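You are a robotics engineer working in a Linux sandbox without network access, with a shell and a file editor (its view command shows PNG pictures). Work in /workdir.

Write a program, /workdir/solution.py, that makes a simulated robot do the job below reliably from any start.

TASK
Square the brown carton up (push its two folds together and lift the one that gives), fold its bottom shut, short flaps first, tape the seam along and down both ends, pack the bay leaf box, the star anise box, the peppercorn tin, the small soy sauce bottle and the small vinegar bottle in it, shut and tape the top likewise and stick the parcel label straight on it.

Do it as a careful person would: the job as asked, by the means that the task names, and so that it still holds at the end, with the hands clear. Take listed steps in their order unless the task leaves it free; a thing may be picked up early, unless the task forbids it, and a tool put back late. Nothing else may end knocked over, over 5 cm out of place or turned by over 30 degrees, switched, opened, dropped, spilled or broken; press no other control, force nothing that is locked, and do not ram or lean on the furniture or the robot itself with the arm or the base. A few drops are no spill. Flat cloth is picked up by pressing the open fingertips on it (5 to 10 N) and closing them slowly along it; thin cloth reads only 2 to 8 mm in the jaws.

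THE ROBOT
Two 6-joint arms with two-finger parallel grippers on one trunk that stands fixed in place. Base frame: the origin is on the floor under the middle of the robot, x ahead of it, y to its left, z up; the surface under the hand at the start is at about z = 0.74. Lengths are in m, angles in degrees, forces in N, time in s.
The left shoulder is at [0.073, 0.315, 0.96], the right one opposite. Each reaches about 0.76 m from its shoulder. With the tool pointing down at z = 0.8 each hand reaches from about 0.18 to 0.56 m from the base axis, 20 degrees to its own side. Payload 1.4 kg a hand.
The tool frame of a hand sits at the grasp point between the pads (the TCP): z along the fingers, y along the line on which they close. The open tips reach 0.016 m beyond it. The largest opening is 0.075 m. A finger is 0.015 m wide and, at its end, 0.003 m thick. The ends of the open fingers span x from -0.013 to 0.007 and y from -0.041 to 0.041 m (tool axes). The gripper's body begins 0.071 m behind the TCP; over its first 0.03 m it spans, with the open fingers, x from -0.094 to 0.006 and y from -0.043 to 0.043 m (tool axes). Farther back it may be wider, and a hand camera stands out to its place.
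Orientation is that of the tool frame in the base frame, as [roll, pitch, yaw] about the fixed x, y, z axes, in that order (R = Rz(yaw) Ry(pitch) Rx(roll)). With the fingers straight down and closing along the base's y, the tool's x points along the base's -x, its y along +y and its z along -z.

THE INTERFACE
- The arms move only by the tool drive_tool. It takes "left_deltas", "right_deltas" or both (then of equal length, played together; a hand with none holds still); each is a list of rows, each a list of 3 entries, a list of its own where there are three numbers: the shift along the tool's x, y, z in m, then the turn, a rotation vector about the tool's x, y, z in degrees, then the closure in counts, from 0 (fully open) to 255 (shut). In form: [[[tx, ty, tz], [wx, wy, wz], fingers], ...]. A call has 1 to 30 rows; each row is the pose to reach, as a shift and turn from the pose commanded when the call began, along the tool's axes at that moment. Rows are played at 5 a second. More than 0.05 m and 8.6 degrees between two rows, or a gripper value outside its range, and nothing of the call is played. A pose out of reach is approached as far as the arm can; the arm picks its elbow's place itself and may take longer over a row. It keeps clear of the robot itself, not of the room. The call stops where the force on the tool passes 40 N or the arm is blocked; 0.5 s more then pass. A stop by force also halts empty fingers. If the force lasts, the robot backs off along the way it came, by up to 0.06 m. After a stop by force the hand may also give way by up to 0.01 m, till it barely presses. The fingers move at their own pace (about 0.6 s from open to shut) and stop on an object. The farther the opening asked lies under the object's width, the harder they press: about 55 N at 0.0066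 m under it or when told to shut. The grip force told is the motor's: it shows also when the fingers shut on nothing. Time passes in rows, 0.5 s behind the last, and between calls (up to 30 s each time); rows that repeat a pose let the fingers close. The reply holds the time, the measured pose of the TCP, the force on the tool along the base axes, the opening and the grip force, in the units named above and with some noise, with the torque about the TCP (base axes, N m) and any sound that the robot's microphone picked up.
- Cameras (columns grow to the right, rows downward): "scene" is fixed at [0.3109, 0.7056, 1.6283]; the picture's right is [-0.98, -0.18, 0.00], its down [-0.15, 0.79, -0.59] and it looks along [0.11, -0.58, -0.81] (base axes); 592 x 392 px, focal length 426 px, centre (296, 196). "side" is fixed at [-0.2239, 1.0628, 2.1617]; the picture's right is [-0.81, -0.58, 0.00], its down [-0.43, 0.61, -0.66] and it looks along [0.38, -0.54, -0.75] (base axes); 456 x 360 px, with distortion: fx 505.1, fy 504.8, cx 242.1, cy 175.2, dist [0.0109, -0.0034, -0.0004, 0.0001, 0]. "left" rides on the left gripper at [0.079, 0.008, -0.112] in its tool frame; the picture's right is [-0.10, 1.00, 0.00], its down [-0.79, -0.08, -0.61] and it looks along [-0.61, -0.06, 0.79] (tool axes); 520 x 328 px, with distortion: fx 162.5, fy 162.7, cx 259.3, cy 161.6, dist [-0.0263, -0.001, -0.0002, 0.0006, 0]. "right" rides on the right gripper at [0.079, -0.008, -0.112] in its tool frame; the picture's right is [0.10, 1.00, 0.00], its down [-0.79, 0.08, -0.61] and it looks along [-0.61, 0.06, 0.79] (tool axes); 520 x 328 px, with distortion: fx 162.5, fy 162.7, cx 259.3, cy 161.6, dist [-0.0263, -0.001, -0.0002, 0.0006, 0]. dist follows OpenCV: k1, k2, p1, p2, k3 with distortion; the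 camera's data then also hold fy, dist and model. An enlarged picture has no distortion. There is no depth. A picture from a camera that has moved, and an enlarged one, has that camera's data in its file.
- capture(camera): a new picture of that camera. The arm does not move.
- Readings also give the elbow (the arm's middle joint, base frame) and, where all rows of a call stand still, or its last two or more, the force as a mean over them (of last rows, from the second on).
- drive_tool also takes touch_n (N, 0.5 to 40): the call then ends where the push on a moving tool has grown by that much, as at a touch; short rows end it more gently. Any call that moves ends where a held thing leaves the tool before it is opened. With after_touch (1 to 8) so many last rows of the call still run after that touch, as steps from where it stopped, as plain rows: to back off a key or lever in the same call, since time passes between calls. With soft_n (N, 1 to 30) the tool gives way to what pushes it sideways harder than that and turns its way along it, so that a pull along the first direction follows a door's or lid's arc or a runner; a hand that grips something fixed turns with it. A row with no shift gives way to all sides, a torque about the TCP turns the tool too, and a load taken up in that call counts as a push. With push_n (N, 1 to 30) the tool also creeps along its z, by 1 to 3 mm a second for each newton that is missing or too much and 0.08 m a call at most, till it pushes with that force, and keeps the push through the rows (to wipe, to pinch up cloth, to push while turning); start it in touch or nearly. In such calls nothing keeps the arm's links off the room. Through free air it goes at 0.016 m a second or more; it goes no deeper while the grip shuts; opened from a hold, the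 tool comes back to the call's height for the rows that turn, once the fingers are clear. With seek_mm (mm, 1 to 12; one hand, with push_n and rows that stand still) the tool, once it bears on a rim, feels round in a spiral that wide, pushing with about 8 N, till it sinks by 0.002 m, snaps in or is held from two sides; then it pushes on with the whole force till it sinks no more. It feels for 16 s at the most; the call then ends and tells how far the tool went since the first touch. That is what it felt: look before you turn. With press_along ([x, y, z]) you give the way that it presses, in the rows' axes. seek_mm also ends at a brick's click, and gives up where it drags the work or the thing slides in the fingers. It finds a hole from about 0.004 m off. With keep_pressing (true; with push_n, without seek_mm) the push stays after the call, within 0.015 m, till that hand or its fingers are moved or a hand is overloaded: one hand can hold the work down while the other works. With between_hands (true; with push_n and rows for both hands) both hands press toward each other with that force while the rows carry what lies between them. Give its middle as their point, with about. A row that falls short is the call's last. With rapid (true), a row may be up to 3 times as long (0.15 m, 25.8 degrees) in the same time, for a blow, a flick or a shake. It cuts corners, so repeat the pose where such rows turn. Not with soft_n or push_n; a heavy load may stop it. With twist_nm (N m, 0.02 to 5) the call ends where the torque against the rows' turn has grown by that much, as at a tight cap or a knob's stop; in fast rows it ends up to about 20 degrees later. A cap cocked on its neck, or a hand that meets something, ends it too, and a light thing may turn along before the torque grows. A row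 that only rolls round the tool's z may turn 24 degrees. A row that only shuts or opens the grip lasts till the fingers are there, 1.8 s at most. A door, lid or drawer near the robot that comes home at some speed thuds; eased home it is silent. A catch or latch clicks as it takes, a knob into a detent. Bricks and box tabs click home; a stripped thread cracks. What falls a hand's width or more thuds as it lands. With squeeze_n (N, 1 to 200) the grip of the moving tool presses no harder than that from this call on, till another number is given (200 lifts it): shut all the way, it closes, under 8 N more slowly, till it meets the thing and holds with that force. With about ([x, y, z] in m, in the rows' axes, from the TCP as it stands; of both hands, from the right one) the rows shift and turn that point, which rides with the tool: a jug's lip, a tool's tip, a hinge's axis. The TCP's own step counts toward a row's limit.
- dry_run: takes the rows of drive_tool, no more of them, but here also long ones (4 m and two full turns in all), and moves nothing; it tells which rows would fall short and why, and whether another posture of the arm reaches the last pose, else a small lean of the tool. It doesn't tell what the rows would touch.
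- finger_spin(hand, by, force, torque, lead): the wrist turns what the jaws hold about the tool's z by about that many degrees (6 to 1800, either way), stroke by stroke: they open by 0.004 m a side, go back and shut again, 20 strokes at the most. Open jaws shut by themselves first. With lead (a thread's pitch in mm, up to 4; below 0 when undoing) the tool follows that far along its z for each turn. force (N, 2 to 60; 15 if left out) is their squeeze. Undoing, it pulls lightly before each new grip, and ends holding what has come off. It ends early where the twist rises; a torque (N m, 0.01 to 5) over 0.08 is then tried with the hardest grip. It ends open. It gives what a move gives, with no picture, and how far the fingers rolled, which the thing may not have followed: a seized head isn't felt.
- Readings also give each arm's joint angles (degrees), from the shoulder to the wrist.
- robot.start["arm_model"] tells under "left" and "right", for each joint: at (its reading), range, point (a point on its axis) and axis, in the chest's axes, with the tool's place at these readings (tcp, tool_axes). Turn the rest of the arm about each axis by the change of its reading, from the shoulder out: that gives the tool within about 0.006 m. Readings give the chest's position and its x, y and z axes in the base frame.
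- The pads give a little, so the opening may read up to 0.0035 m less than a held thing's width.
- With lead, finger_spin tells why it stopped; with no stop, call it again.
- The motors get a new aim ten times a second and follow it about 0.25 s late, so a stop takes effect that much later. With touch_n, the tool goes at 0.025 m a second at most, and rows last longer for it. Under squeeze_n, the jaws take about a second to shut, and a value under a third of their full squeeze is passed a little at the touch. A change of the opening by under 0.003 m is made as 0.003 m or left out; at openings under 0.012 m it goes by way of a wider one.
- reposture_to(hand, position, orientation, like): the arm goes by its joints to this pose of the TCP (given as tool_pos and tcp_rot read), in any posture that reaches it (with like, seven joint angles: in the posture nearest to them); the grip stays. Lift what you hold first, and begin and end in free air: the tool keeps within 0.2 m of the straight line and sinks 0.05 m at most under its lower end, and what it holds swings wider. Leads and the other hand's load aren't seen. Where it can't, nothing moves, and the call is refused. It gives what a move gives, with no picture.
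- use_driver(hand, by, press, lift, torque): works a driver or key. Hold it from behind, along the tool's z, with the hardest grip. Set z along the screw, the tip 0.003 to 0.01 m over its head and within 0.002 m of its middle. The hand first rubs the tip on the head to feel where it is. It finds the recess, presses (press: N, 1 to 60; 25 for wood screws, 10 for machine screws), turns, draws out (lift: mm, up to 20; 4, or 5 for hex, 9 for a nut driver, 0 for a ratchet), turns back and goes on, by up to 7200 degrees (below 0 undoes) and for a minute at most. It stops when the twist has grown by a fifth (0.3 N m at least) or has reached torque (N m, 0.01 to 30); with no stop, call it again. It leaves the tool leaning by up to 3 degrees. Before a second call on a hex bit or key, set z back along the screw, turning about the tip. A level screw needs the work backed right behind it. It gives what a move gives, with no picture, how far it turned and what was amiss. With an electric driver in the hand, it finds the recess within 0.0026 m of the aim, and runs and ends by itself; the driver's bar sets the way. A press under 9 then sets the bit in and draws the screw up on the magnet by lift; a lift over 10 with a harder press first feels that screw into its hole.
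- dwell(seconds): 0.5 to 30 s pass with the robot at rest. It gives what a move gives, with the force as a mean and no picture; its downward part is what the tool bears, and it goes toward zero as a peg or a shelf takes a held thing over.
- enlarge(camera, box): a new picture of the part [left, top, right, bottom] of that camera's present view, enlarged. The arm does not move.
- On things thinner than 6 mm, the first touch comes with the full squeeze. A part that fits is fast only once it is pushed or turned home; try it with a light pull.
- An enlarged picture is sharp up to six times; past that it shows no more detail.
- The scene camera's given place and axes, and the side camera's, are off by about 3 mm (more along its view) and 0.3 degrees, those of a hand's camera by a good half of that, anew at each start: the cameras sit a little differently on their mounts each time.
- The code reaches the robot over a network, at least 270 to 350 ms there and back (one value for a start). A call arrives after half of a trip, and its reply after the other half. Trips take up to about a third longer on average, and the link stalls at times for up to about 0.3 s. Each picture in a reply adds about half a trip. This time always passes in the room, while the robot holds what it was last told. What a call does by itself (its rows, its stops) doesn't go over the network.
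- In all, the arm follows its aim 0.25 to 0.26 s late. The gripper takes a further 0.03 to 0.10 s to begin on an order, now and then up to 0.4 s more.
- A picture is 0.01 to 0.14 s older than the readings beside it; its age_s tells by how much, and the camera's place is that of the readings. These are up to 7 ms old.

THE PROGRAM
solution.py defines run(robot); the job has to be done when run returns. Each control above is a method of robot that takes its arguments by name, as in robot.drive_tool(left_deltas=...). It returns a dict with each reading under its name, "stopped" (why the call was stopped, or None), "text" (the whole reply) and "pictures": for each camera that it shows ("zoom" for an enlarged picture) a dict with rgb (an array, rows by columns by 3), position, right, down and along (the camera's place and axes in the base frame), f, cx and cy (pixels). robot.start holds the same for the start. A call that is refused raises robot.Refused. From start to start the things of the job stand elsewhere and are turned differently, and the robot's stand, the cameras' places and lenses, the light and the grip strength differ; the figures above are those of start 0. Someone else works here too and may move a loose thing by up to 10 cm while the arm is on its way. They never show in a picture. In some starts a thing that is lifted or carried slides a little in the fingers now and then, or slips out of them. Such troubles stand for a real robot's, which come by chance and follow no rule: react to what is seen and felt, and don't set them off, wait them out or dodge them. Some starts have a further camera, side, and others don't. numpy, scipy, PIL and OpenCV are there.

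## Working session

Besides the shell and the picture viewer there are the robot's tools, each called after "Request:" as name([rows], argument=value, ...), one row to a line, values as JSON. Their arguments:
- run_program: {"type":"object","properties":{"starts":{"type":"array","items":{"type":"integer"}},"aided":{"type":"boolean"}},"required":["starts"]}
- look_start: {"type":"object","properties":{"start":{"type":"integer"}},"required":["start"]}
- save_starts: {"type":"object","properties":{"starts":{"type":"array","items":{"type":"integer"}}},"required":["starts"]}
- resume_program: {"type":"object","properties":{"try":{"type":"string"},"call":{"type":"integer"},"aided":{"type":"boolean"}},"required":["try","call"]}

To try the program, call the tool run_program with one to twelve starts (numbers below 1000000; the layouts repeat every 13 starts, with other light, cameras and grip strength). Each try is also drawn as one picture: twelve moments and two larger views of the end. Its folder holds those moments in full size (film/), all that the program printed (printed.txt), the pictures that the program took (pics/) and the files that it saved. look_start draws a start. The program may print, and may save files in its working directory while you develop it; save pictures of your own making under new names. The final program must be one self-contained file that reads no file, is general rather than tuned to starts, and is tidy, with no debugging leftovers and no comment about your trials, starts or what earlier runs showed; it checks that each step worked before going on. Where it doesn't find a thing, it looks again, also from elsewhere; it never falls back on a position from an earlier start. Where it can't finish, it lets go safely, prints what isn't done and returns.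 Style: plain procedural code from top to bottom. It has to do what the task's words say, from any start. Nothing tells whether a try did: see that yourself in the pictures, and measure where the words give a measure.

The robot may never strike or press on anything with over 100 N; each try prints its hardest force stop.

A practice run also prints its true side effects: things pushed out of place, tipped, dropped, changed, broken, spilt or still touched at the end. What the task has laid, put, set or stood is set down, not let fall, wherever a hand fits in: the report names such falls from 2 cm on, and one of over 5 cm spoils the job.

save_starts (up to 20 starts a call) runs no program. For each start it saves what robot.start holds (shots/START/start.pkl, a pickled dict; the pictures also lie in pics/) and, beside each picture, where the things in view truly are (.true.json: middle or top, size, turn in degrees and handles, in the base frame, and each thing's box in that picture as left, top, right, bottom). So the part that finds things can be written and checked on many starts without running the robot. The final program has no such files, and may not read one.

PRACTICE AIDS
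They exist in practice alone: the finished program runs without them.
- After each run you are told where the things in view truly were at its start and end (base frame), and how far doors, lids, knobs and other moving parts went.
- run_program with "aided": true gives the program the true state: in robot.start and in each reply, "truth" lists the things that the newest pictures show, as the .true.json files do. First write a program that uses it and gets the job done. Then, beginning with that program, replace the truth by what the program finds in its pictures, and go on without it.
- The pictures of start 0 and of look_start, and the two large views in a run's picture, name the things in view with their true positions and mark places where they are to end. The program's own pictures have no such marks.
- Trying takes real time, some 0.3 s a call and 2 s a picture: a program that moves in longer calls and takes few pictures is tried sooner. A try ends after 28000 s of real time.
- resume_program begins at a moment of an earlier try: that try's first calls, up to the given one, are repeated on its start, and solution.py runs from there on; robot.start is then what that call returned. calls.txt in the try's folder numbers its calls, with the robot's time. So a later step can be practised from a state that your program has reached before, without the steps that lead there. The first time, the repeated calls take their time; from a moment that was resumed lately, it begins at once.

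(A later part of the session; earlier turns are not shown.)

```bash
cd /workdir; cat new/a_base.py new/b_arm.py
```

```text
"""Squares up a carton, tapes its bottom, packs five goods in it, tapes its top and labels it."""
import contextlib
import itertools
import math
import re

import cv2
import numpy as np
from scipy.spatial.transform import Rotation as Rot

HANDS = ("left", "right")
SIDE = {"left": 1, "right": -1}
OTHER = {"left": "right", "right": "left"}
X, Y, UP = np.eye(3)
NONE = np.zeros(3)
TABLE = 0.74
S = {}


class Trouble(Exception):
    """A step that did not work."""


class FellShort(Trouble):
    """A move that the robot did not take to its end."""


# ---------------------------------------------------------------- poses

def unit(v):
    v = np.asarray(v, float)
    return v / np.linalg.norm(v, axis=-1, keepdims=True)


def sin(degrees):
    return np.sin(np.radians(degrees))


def cos(degrees):
    return np.cos(np.radians(degrees))


def wrap(degrees, period=360):
    return (degrees + period / 2) % period - period / 2


def rot(axis, degrees):
    """The turn about a unit axis, for one angle or for many."""
    K = np.array([[0, -axis[2], axis[1]], [axis[2], 0, -axis[0]], [-axis[1], axis[0], 0]])
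    a = np.radians(degrees)[..., None, None]
    return np.eye(3) + np.sin(a) * K + (1 - np.cos(a)) * (K @ K)


def pose(p=NONE, R=np.eye(3)):
    p = np.asarray(p, float)
    T = np.zeros(np.broadcast_shapes(p.shape[:-1], R.shape[:-2]) + (4, 4))
    T[..., :3, :3], T[..., :3, 3], T[..., 3, 3] = R, p, 1
    return T


def inv(T):
    return pose(-T[:3, :3].T @ T[:3, 3], T[:3, :3].T)


def apply(T, p):
    return np.asarray(p, float) @ T[:3, :3].T + T[:3, 3]


def moved(T, shift):
    return pose(T[..., :3, 3] + shift, T[..., :3, :3])


def backed(T, distance):
    return T @ pose([0, 0, -distance])


def rotvec(R):
    return np.degrees(Rot.from_matrix(R).as_rotvec())


def nudge(six):
    """The pose of a small shift (m) and turn (radians)."""
    return pose(six[:3], Rot.from_rotvec(six[3:]).as_matrix())


def aim(along, closing):
    """Tool axes for fingers that point along one direction and close along another."""
    z = unit(along)
    y = unit(np.asarray(closing, float) - z * np.dot(closing, z))
    return np.column_stack([np.cross(y, z), y, z])


def leaning(heading, tilt, roll=0.0):
    """Tool axes for fingers that lean from straight down toward a heading; with no roll they close across it."""
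    return rot(UP, heading) @ rot(Y, -tilt) @ np.diag([-1.0, 1, -1]) @ rot(UP, roll)


def placed(x, y, z, yaw):
    return pose([x, y, z], rot(UP, yaw))


def yaw_of(T):
    return math.degrees(math.atan2(T[1, 0], T[0, 0]))


def blend(A, B, s):
    w = Rot.from_matrix(A[:3, :3].T @ B[:3, :3]).as_rotvec()
    return pose(A[:3, 3] + s * (B[:3, 3] - A[:3, 3]), A[:3, :3] @ Rot.from_rotvec(w * s).as_matrix())


def apart(A, B):
    """The distance and the angle between two poses."""
    return np.linalg.norm(B[:3, 3] - A[:3, 3]), np.linalg.norm(rotvec(A[:3, :3].T @ B[:3, :3]))


def close(A, B, distance, angle):
    return np.less(apart(A, B), (distance, angle)).all()


def line(A, B, step=0.03, turn=7.0):
    distance, angle = apart(A, B)
    n = max(1, math.ceil(distance / step), math.ceil(angle / turn))
    return [blend(A, B, (i + 1) / n) for i in range(n)]


# ---------------------------------------------------------------- the arms and the room they need

JOINTS = [0, 1, 3, 4, 5, 6]
STIFFNESS = np.array([80.0, 80, 80, 10, 10, 10])
TIP = np.array([-0.003, 0.0, 0.016])
WRIST = np.array([-0.044, 0.0, -0.1663])
UPPER, FORE, KNEE, NECK = 0.264, 0.245, 0.06, 0.0741
READ, ARM = {}, {}


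def load_arms(start):
    """READ holds the arms as their motors tell them, ARM as they truly are once they have been measured."""
    chest = pose(start["chest position"], np.array(start["chest axes"], float).T)
    for hand in HANDS:
        model = start["arm_model"][hand]
        low, high = np.array(model["range"], float)[JOINTS].T
        READ[hand] = dict(
            side=SIDE[hand], at=np.array(model["at"], float)[JOINTS], low=low, high=high, off=np.zeros(6), seat=pose(),
            point=apply(chest, np.array(model["point"])[JOINTS]), axis=unit(np.array(model["axis"])[JOINTS]) @ chest[:3, :3].T,
            tool=chest @ pose(model["tcp"], Rot.from_matrix(np.array(model["tool_axes"], float).T).as_matrix()))
        ARM[hand] = dict(READ[hand], mount=pose())


def forward(arm, q):
    """Tool poses, joint points and joint axes for one set of joint angles or for many."""
    turns = np.asarray(q, float) + arm["off"] - arm["at"]
    T, points, axes = arm["seat"] + np.zeros(turns.shape[:-1] + (4, 4)), [], []
    for j, (point, axis) in enumerate(zip(arm["point"], arm["axis"])):
        points.append(T[..., :3, :3] @ point + T[..., :3, 3])
        axes.append(T[..., :3, :3] @ axis)
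        R = rot(axis, turns[..., j])
        T = T @ pose(point - R @ point, R)
    return T @ arm["tool"], np.stack(points, -2), np.stack(axes, -2)


def postures(arm, T):
    """Joint angles, their distance from the joints' ends and balls that fill the links, for many tool poses."""
    T = inv(arm["seat"]) @ T
    R, foot = T[:, :3, :3], np.r_[arm["point"][0, :2], arm["point"][1, 2]]
    wrist = T[:, :3, 3] + R @ WRIST
    h = np.arctan2(wrist[:, 1] - foot[1], wrist[:, 0] - foot[0])
    out, across = np.column_stack([np.cos(h), np.sin(h), 0 * h]), np.column_stack([-np.sin(h), np.cos(h), 0 * h])
    yaw = np.arcsin(np.clip((R[:, :, 2] * across).sum(1), -1, 1))
    pitch = np.arctan2(-R[:, 2, 2], (R[:, :, 2] * out).sum(1))

    def slope(angle):
        return out * np.sin(angle)[:, None] + UP * np.cos(angle)[:, None]

    top, shoulder = slope(pitch), foot + 0.02 * out
    roll = np.arctan2((R[:, :, 1] * top).sum(1), -(R[:, :, 0] * top).sum(1))
    joint4 = wrist - NECK * slope(pitch + math.pi / 2)
    r, z, fore = ((joint4 - shoulder) * out).sum(1), joint4[:, 2] - foot[2], math.hypot(FORE, KNEE)
    bend = np.arccos(np.clip((r ** 2 + z ** 2 - UPPER ** 2 - fore ** 2) / (2 * UPPER * fore), -1, 1))
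    lean = np.arctan2(r, z) - np.arctan2(fore * np.sin(bend), UPPER + fore * np.cos(bend))
    third, side = bend + math.atan2(KNEE, FORE), arm["side"]
    q = np.degrees(np.column_stack([-side * h, lean, third, pitch - lean - third + math.pi / 2, math.pi / 2 + side * yaw, -side * roll])) - arm["off"]
    room = np.minimum(np.minimum(q - arm["low"], arm["high"] - q).min(1), q[:, 2] - 30)
    elbow = shoulder + UPPER * slope(lean)
    knee = elbow + KNEE * slope(lean + third - math.pi / 2)
    links = [wrist + 0.045 * top, wrist + 0.065 * top, joint4 + 0.012 * across, joint4 - 0.012 * across, (joint4 + wrist) / 2 + 0.02 * top, elbow]
    links += [joint4 + s * (knee - joint4) for s in np.linspace(0.15, 1, 6)] + [elbow + s * (shoulder - elbow) for s in (0.22, 0.44)]
    return q, room, apply(arm["seat"], np.stack(links, 1))


LINK_RADII = np.array([0.036, 0.036, 0.04, 0.04, 0.033, 0.055] + [0.037] * 6 + [0.048] * 2)
LINK_BERTHS = LINK_RADII + np.array([0.005] * 5 + [0.03] + [0.005] * 4 + [0.01, 0.025, 0.015, 0.005])  # what the robot keeps between its arms


def inverse(arm, T):
    return postures(arm, T[None])[0][0]


def beads(a, b, radius, end_radius=None, n=None):
    """A row of balls (x, y, z, radius) from one point to another."""
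    n = n or max(2, math.ceil(np.linalg.norm(np.subtract(b, a)) / max(radius, 0.012)) + 1)
    return np.column_stack([np.linspace(a, b, n), np.linspace(radius, end_radius or radius, n)])


def hand_balls(opening):
    """Balls that fill the gripper and its camera, in the tool frame."""
    parts = []
    for side in (-1, 1):
        y = side * opening / 2
        parts.append(beads([0.003, y + side * 0.002, 0.014], [-0.005, y + side * 0.013, -0.062], 0.002, 0.012, 7))
        parts.append(beads([-0.009, y + side * 0.002, 0.014], [-0.076, y + side * 0.013, -0.062], 0.002, 0.012, 8))
        parts.append(beads([-0.016, y + side * 0.007, -0.02], [-0.04, y + side * 0.013, -0.062], 0.007, 0.012, 3))
    parts += [beads([x, -0.031, -0.086], [x, 0.031, -0.086], 0.016, n=4) for x in (-0.008, -0.044, -0.080)]
    parts += [beads([-0.044, 0, -0.115], [-0.044, 0, -0.17], 0.033), beads([0.0, 0, -0.125], [0.06, 0, -0.12], 0.008, n=5), [[0.085, 0, -0.119, 0.021]]]
    return np.vstack(parts)


def carried(T, balls):
    return np.column_stack([apply(T, balls[:, :3]), balls[:, 3:]])


def outline(hand, T):
    """A few big balls round a hand and its arm, for the other hand to keep off."""
    own = np.array([[-0.006, 0, -0.002, 0.018], [-0.02, 0, -0.035, 0.032], [-0.044, 0, -0.08, 0.06], [-0.044, 0, -0.14, 0.038],
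                    [0.03, 0, -0.122, 0.02], [0.085, 0, -0.119, 0.022]])
    links = postures(ARM[hand], T[None])[2][0]
    return np.vstack([carried(T, own), np.column_stack([links, LINK_BERTHS]), beads(ARM[hand]["point"][0], (links[-1] + ARM[hand]["point"][0]) / 2, 0.052, n=2)])


def block(T, low, high):
    """A box between two corners in frame T, as the inverse of its middle's pose and its half sizes."""
    low, high = np.asarray(low, float), np.asarray(high, float)
    return inv(T @ pose((low + high) / 2)).astype(np.float32), (np.abs(high - low) / 2).astype(np.float32)


TRUNK = [block(pose(), [-0.15, -0.45, 0.8], [0.163, 0.45, 0.915]), block(pose(), [-0.12, -0.05, 0.9], [-0.012, 0.05, 1.8])]


def gaps(points, blocks):
    """Distances from points to the nearest block, below zero inside it."""
    flat = points.reshape(-1, 3).T.astype(np.float32)
    least = np.ones(flat.shape[1], np.float32)
    for back, half in blocks:
        d = np.abs(back[:3, :3] @ flat + back[:3, 3:]) - half[:, None]
        least = np.minimum(least, np.sqrt((np.maximum(d, 0) ** 2).sum(0)) + np.minimum(d.max(0), 0))
    return least.reshape(points.shape[:-1])


def ease(hand, T, blocks, balls=(), opening=0.0, load=None, spare=0.02, touch=0.022):
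    """How freely an arm takes each of many tool poses: 1 with room to spare, 0 at a joint's end or a touch.

    The fingertips may come as near as they like, by the measure of touch; load holds balls for what is in the hand."""
    q, room, links = postures(ARM[hand], T)
    score = np.minimum(np.minimum(room / 14, 0.55 + room / 90), 1)
    fit = np.flatnonzero(score > -0.5)
    own = hand_balls(opening)
    radii = own[:, 3] - np.clip(touch - 0.25 * np.hypot(own[:, 0] - TIP[0], own[:, 2] - TIP[2]), 0, 1)
    if load is not None:
        own, radii = np.vstack([own, load]), np.r_[radii, load[:, 3]]
    middles = np.concatenate([T[fit, None, :3, 3] + own[:, :3] @ T[fit, :3, :3].transpose(0, 2, 1), links[fit]], 1)
    clear = (gaps(middles, list(blocks) + TRUNK) - np.r_[radii, LINK_RADII]).min(1)
    for ball in balls:
        clear = np.minimum(clear, (np.linalg.norm(middles - ball[:3], axis=2) - np.r_[own[:, 3] + 0.005, LINK_BERTHS]).min(1) - ball[3])
    score[fit] = np.minimum(score[fit], clear / spare)
    return score


def passage(hand, A, B, blocks, balls, opening, load):
    """Tool poses from A to B along a curve of joint angles that keeps clear of everything, and the least room on the way."""
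    arm = ARM[hand]
    qa, qb = inverse(arm, A), inverse(arm, B)

    def curves(bends, n):
        s = np.linspace(0, 1, n)[None, :, None]
        return qa + s * (qb - qa) + sum(np.sin((k + 1) * math.pi * s) * bends[:, None, k] for k in range(3))

    def judge(bends, n):
        q = curves(bends, n)
        T = forward(arm, q)[0]
        score = ease(hand, T.reshape(-1, 4, 4), blocks, balls, opening, load, 0.04, 0.0).reshape(len(bends), n)
        P = T[..., :3, 3]
        want = np.minimum(1, np.minimum(*[np.maximum(score[:, [i]], 0) + np.linalg.norm(P - P[:, [i]], axis=2) / 0.07 for i in (0, -1)]))
        lack = np.maximum(want - score, 0)
        steps = np.linalg.norm(np.diff(P, axis=1), axis=2) + np.linalg.norm(np.diff(q, axis=1), axis=2) / 500
        return 72 * (lack ** 2).mean(1) + 3 * lack.max(1) + n * (steps ** 2).sum(1), lack.max(1), score[:, 1:-1].min(1)

    dice, best = np.random.default_rng(0), np.zeros((3, 6))
    cost, lack, room = (v[0] for v in judge(best[None], 96))
    for turn in range(24):
        if lack < min(0.05 * (turn + 1), 0.45):
            break
        spread = np.outer([1, 0.4, 0.15], [14, 18, 22, 25, 20, 20]) * 0.75 ** (turn % 8)
        bends = best + spread * dice.normal(size=(48, 3, 6)) * dice.uniform(0.2, 1.3, (48, 1, 1))
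        bends = bends[np.argsort(judge(bends, 24)[0])[:4]]
        costs, lacks, rooms = judge(bends, 96)
        k = costs.argmin()
        if costs[k] < cost:
            best, cost, lack, room = bends[k], costs[k], lacks[k], rooms[k]
    T = forward(arm, curves(best[None], 200)[0])[0]
    turns = Rot.from_matrix(T[1:, :3, :3] @ T[:-1, :3, :3].transpose(0, 2, 1)).magnitude()
    way = np.r_[0, np.cumsum(np.maximum(np.linalg.norm(np.diff(T[:, :3, 3], axis=0), axis=1) / 0.035, turns / 0.125))]
    s = np.linspace(0, 1, math.ceil(way[-1]) + 3)[1:-1]
    return list(T[np.searchsorted(way, way[-1] * (s - 0.06 * np.sin(2 * math.pi * s)))]) + [B], room
```

```bash
cd /workdir; cat new/c_move.py new/z_run.py new/h_gun.py
```

```text
# ---------------------------------------------------------------- moving

WIDE = 0.075
MOST_LAG = (0.1, 18.0)  # a tool that stays farther behind its command counts as blocked


def begin(robot):
    load_arms(robot.start)
    S.update(robot=robot, reply=robot.start, things={}, opening=dict.fromkeys(HANDS, WIDE), trim=dict.fromkeys(HANDS, NONE))
    S.update(held=dict.fromkeys(HANDS), load=dict.fromkeys(HANDS), adrift={}, dropped=set(), other_ways=[])
    S.update(sent={hand: read_pose(hand) for hand in HANDS}, told={hand: read_pose(hand) for hand in HANDS})


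def read_pose(hand):
    reply = S["reply"]
    return pose(reply[hand + "_tool_pos"], Rot.from_euler("xyz", reply[hand + "_tcp_rot"], degrees=True).as_matrix())


def truly(hand, T):
    return forward(ARM[hand], inverse(READ[hand], T))[0]


def as_read(hand, T):
    """The pose to ask for so that the tool, with the weight it bears, truly comes to T; kept within the joints' ends."""
    arm, held = READ[hand], S["held"][hand]
    if held and held["name"] == "gun":
        T = pushing(hand, T, GUN_WEIGHT * UP, np.cross(T[:3, :3] @ apply(inv(held["grip"]), GUN_MIDDLE), GUN_WEIGHT * UP))
    q = inverse(ARM[hand], T)
    return forward(arm, np.clip(q, np.maximum(arm["low"] + 1.5, [-999, -999, 19, -999, -999, -999]), arm["high"] - 1.5))[0]


def here(hand):
    return truly(hand, read_pose(hand))


def told(hand):
    return S["told"][hand]


def tip_of(hand):
    return apply(here(hand), TIP)


def width(hand):
    return S["reply"][hand + "_grip_width"]


def tip_at(place, R, point=TIP):
    return pose(place - R @ point, R)


def hold(hand, name, grip, balls):
    """Notes that a hand has taken a thing from its place; the grip and the balls that fill the thing are in its own frame."""
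    S["held"][hand], S["load"][hand] = dict(name=name, grip=grip, place=S["things"].pop(name), width=width(hand)), carried(inv(grip), balls)


def empty(hand):
    S["held"][hand] = S["load"][hand] = None


def start_afresh(hands):
    for hand in hands:
        S["sent"][hand], S["told"][hand], S["adrift"][hand] = read_pose(hand), here(hand), 0


def anchor(hand):
    """After a stop or a row that fell short the robot's command is not quite the one noted here; a move by the joints makes them one."""
    T = S["sent"][hand]
    S["adrift"].pop(hand, None)
    with contextlib.suppress(S["robot"].Refused):
        S["reply"] = S["robot"].reposture_to(hand=hand, position=T[:3, 3].tolist(), orientation=Rot.from_matrix(T[:3, :3]).as_euler("xyz", degrees=True).tolist(),
                                             like=list(S["reply"][hand + "_joint angles"]))


def note_shortfalls(paths):
    """Adds up by how much the hands' commands have stayed behind the ends of these paths; returns the hands for which that is too much."""
    for hand, rows, by in re.findall(r"(left|right) hand out of reach.*?: row ([\d, ]+).*short by ([\d.]+) m", S["reply"]["text"]):
        rows = [int(row) for row in re.findall(r"\d+", rows)]
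        S["adrift"].setdefault(hand, 0)
        if hand in paths and rows[-1] >= len(paths[hand]):
            S["adrift"][hand] += float(by) + apart(paths[hand][min(rows[0], len(paths[hand])) - 1], paths[hand][-1])[0]
    return [hand for hand in paths if S["adrift"].get(hand, 0) > 0.02]


def play(paths, **options):
    """Plays lists of tool poses, one list for each hand that moves; a stop on the way is trouble."""
    fine = {hand: [S["sent"][hand]] for hand in paths}
    for i in range(max(len(path) for path in paths.values())):
        legs = {hand: (fine[hand][-1], as_read(hand, path[min(i, len(path) - 1)])) for hand, path in paths.items()}
        n = max(len(line(A, B, 0.045, 8.0)) for A, B in legs.values())
        for hand, (A, B) in legs.items():
            fine[hand] += [blend(A, B, (k + 1) / n) for k in range(n)]
    for first in range(1, len(fine[hand]), 30):
        rows = {}
        for hand, path in fine.items():
            closure = round(255 * (1 - S["opening"][hand] / WIDE))
            deltas = [inv(path[first - 1]) @ T for T in path[first:first + 30]]
            rows[hand + "_deltas"] = [[D[:3, 3].tolist(), rotvec(D[:3, :3]).tolist(), closure] for D in deltas]
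            S["sent"][hand] = path[first:first + 30][-1]
        S["reply"] = S["robot"].drive_tool(**rows, **options)
        after_call(paths)  #dbg
        if S["reply"]["stopped"]:
            start_afresh(HANDS)
            raise Trouble(f"the arm {S['reply']['stopped']}")
        short = note_shortfalls({hand: path[first:first + 30] for hand, path in fine.items()})
        if short:
            S["told"].update({hand: truly(hand, S["sent"][hand]) for hand in paths})
            start_afresh(short)
            raise FellShort("a pose was out of reach")
    S["told"].update({hand: path[-1] for hand, path in paths.items()})


def route(hand, goals, step=0.03, turn=7.0):
    return [T for A, B in zip([told(hand)] + list(goals), goals) for T in line(A, B, step, turn)]


def go(hand, *goals, step=0.03, turn=7.0):
    play({hand: route(hand, goals, step, turn)})


def together(goals, step=0.025, turn=7.0):
    play({hand: route(hand, way, step, turn) for hand, way in goals.items()})


def settle(hand, T, tries=2):
    """Makes up for the joints' friction until the tool rests at T."""
    for _ in range(tries):
        now, C = here(hand), told(hand)
        if np.linalg.norm(apply(T, TIP) - apply(now, TIP)) < 0.002:
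            break
        go(hand, moved(C, apply(T, TIP) - apply(now, TIP)))


def jaws(hand, opening, **options):
    S["opening"][hand] = opening
    play({hand: [told(hand)] * 2}, **options)


def wait(seconds):
    S["reply"] = S["robot"].dwell(seconds=seconds)


def other_arm(hand):
    """Balls round the other arm and what it holds."""
    other = OTHER[hand]
    balls = outline(other, here(other))
    return balls if S["load"][other] is None else np.vstack([balls, carried(here(other), S["load"][other])])


def way_out(hand, T, blocks):
    """Of some straight ways that lead a hand from T out of the work, the one with the most room."""
    ways = [line(T, moved(backed(T, back), up * UP + aside), 0.012) for back, up in ((0.07, 0), (0.05, 0.05), (0, 0.09))
            for aside in (NONE, 0.03 * X, -0.03 * X, 0.03 * Y, -0.03 * Y)]
    scores = [ease(hand, np.array(way), blocks, other_arm(hand), width(hand), S["load"][hand], 0.04, 0.0) for way in ways]
    return ways[np.argmax([score.mean() + score.min() for score in scores])]


def way_to(hand, T, blocks, opening=None):
    """A clear path for a hand; where the work is too near for one curve, it begins or ends with a straight stretch."""
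    opening = S["opening"][hand] if opening is None else opening
    if hand in S["adrift"]:
        anchor(hand)
    ways = []
    for leave, arrive in ((0, 0), (1, 0), (0, 1), (1, 1)):
        head = [told(hand)] + (way_out(hand, told(hand), blocks)[1::2] if leave else [])
        tail = (way_out(hand, T, blocks)[1::2][::-1] if arrive else []) + [T]
        path, room = passage(hand, head[-1], tail[0], blocks, other_arm(hand), max(opening, width(hand)), S["load"][hand])
        for way in (head[1:], tail[:-1]):
            room = min([room, *ease(hand, np.array(way), blocks, other_arm(hand), width(hand), S["load"][hand], 0.04, 0.0)]) if way else room
        ways.append((room, head[1:] + path + tail[1:]))
        if room > 0.25:
            break
    room, path = max(ways, key=lambda way: way[0])
    if room < 0.2: log("  travel", hand, "room", round(room, 2), len(ways))  #dbg
    S["opening"][hand], S["trim"][hand] = opening, NONE
    return path


def travel(hand, T, blocks, opening=None):
    """Takes a hand to T along a clear path; where the robot cuts that short, it plans anew from there."""
    for tries_left in (2, 1, 0):
        try:
            play({hand: way_to(hand, T, blocks, opening)})
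            break
        except FellShort:
            log("  fell short", hand, mm(apart(here(hand), T)[0]))  #dbg
            if not tries_left:
                raise
    if hand in S["adrift"] or not close(here(hand), T, 0.012, 2.2):
        anchor(hand)
        log("  anchored", hand, np.round(apart(here(hand), T), 3))  #dbg


def pushing(hand, T, force=NONE, moment=NONE):
    """The pose to ask for so that the soft joints hold the tool at T while it gives this force and moment."""
    q = inverse(ARM[hand], T)
    _, points, axes = forward(ARM[hand], q)
    torque = np.cross(axes, T[:3, 3] - points) @ force + axes @ moment
    return forward(ARM[hand], q + np.degrees(torque / STIFFNESS))[0]


def effort(T, force=NONE, moment=NONE, free=NONE, point=TIP):
    """What a hand is to do: be at T and push; along free, the work decides where its point comes to rest."""
    return T, force, moment, free, point


def servo(efforts, step=0.008):
    """One step of pushing, for one hand or both; learns from where they come to rest and returns by how much they miss."""
    goals, misses = {}, {}
    for hand, (T, force, moment, _, _) in efforts.items():
        goal = moved(pushing(hand, T, force, moment), S["trim"][hand])
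        near = blend(T, here(hand), min(1, 0.015 / (apart(T, here(hand))[0] + 1e-6)))
        goals[hand] = [blend(near, goal, 1 / max(1, *np.divide(apart(near, goal), MOST_LAG)))]
    together(goals, step, 5.0)
    for hand, (T, _, _, free, point) in efforts.items():
        misses[hand] = miss = apply(here(hand), point) - apply(T, point)
        S["trim"][hand] = np.clip(S["trim"][hand] - 0.7 * (miss - free * (miss @ free)), -0.035, 0.035)
    return misses


def rest_pose(hand):
    return pose([0.27, SIDE[hand] * 0.33, 1.0], leaning(0, 22))


def rest(*hands):
    for hand in hands:
        if apart(told(hand), rest_pose(hand))[0] > 0.01:
            travel(hand, rest_pose(hand), room())


# ---------------------------------------------------------------- the job

STEPS = [
    ("look at the table", survey),
    ("lay the tape gun ready", park_gun),
    ("square the carton up", square_up),
    ("stand the carton on its top flaps", stand_on_flaps),
    ("fold its bottom flaps", lambda: fold_flaps(ON_FLAPS)),
    ("tape its bottom", tape_seam),
    ("turn it over", turn_over),
    ("pack the goods", pack),
    ("fold its top flaps", lambda: fold_flaps(ON_BOTTOM)),
    ("tape its top", tape_seam),
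    ("move it off the tape gun's place", shift_carton),
    ("lay the label on it", lambda: lay_label(take_label())),
    ("press the label on", press_label),
    ("put the tape gun back", return_gun),
]


def note_loss(hand):
    """Where a hand has lost what it held, that is to be sought below it; what has fallen into the open carton is packed."""
    held = S["held"][hand]
    if held and abs(width(hand) - held["width"]) > 0.006:
        empty(hand)
        T = here(hand) @ inv(held["grip"])
        inside = held["name"] in GOODS and (np.abs(apply(inv(S["things"]["carton"]), T[:3, 3]))[:2] < HALF[:2]).all()
        if not inside:
            S["things"][held["name"]] = placed(*T[:2, 3], held["place"][2, 3], yaw_of(T))
            S["dropped"].add(held["name"])


def let_go():
    """Ends all pushing, takes the hands out of the work and puts back what they still hold."""
    wait(1)
    for hand in HANDS:
        note_loss(hand)
    for hand in sorted(HANDS, key=lambda hand: S["held"][hand] is not None):
        with contextlib.suppress(Trouble, S["robot"].Refused):
            go(hand, here(hand))
            if not S["held"][hand]:
                empty(hand)
                jaws(hand, min(width(hand) + 0.012, WIDE))
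            if apart(here(hand), rest_pose(hand))[0] > 0.03:
                play({hand: way_out(hand, told(hand), room())})
            if S["held"][hand]:
                (lay_gun if hand == "right" else stand_good)(S["held"][hand]["place"])
            rest(hand)


def attempt(what, step):
    """Tries a step a few times, each time from how things are found to be; tells whether it was done."""
    for tries in range(4):
        try:
            if tries and S.get("upper"):
                find_carton()
            step()
            return True
        except (Trouble, S["robot"].Refused) as trouble:
            print(f"Could not {what}: {trouble}.")
            if failed(trouble, tries): return False  #dbg
            if "edges" in S:
                let_go()
    return False


def run(robot):
    begin(robot)
    for n, (what, step) in enumerate(STEPS):
        if skip(n):  #dbg
            continue  #dbg
        if not attempt(what, step):
            print("Not done: " + "; ".join(what for what, _ in STEPS[n:]) + ".")
            return
        checkpoint(n)  #dbg
    print("The carton is packed, taped and labelled.")
# ---------------------------------------------------------------- taking the tape gun and laying it down

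def gun_room(G, grips):
    """The room that the right hand has for gripping the gun, at one or many places and with one or many grips."""
    blocks = room("gun")
    return np.minimum(*[ease("right", T, blocks, (), 0.06) for T in (G @ grips, backed(G @ grips, 0.085))])


def take_gun(choose):
    """Grips the lying gun by its handle, with the grip that choose() gives, and lifts it."""
    for _ in range(5):
        grip = choose()
        travel("right", backed(S["things"]["gun"] @ grip, 0.085), room(), 0.06)
        if not look_again("gun", ["right"]):
            continue
        T = S["things"]["gun"] @ grip
        go("right", backed(T, 0.04), step=0.02)
        settle("right", backed(T, 0.04))
        go("right", told("right") @ pose([0, 0, 0.04]), step=0.015)
        jaws("right", 0.0, squeeze_n=200)
        log("  gun grip", mm(here("right")[:3, 3] - T[:3, 3]), rotvec(T[:3, :3].T @ here("right")[:3, :3]).round(1), width("right"))  #dbg
        if 0.018 < width("right") < 0.026 and close(here("right"), T, 0.009, 2.5):
            S.setdefault("gun's home", S["things"]["gun"])
            hold("right", "gun", grip, GUN_BALLS)
            return go("right", moved(T, 0.01 * UP), moved(T, 0.05 * UP), step=0.015)
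        jaws("right", 0.06)
        go("right", backed(T, 0.085))
        anchor("right")
    raise Trouble("the tape gun could not be gripped")


def lay_gun(G):
    T = G @ S["held"]["right"]["grip"]
    travel("right", moved(T, 0.05 * UP), room())
    go("right", moved(T, 0.012 * UP), step=0.015)
    settle("right", moved(T, 0.012 * UP), 1)
    empty("right")
    S["things"]["gun"] = G
    go("right", moved(told("right"), -0.014 * UP), step=0.004)
    jaws("right", 0.06)
    go("right", backed(told("right"), 0.08), step=0.02)


def carrying_grip(G):
    """The grip for taking the gun from where it lies to G."""
    score = np.minimum(gun_room(S["things"]["gun"], CARRYING), gun_room(G, CARRYING))
    k = (np.minimum(score, 0.8) - 0.015 * np.arange(len(score))).argmax()
    log("  carry grip", k, "score", score[k].round(2))  #dbg
    return CARRYING[k]


def parking_place():
    """A place out of the way where the gun can be carried to and then be gripped for work."""
    (near, right), C = S["edges"], S["things"]["carton"]
    G = flat_poses(lattice((near + 0.02, right + 0.05), (0.6, 0.0), 0.02, np.arange(-180, 180, 10)), GUN_LYING)
    balls = G[:, None, :3, 3] + GUN_BALLS[:, :3] @ G[:, :3, :3].transpose(0, 2, 1)
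    hub = G[:, :3, 3] + G[:, :3, :3] @ HUB
    busy = [] if S["upper"] else [block(C, [-0.18, -0.4, 0], [0.14, 0.11, 0.1])]
    clear = (gaps(balls, room("gun")[1:] + busy) - GUN_BALLS[:, 3]).min(1)
    aside = np.linalg.norm(balls[..., :2] - [0.46, S.setdefault("middle", C[1, 3] - 0.08)], axis=2).min(1)
    inside = np.minimum(hub[:, 0] - near, hub[:, 1] - right - 0.02)
    score = np.minimum(np.minimum(clear / 0.035, (inside - 0.03) / 0.04), 1)
    for further in (lambda: gun_room(G, WORKING), lambda: np.max([np.minimum(gun_room(G, grip), first) for grip, first in zip(CARRYING, gun_room(S["things"]["gun"], CARRYING))], 0)):
        G, score, aside, inside = (v[score > min(0.3, score.max() - 0.1)] for v in (G, score, aside, inside))
        score = np.minimum(score, further() / 0.8)
    k = (score + np.minimum(aside, 0.42) / 0.3 + inside).argmax()
    log("  parking", G[k, :2, 3], round(yaw_of(G[k])), "score", score[k].round(2), "aside", aside[k].round(2))  #dbg
    return G[k]


def park_gun():
    G = parking_place()
    take_gun(lambda: carrying_grip(G))
    lay_gun(G)


def return_gun():
    home = S["gun's home"]
    take_gun(lambda: carrying_grip(home))
    lay_gun(home)
    look_again("gun", ["right"])
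    if not close(S["things"]["gun"], home, 0.03, 15):
        raise Trouble("the tape gun does not lie in its place")
    rest(*HANDS)
```

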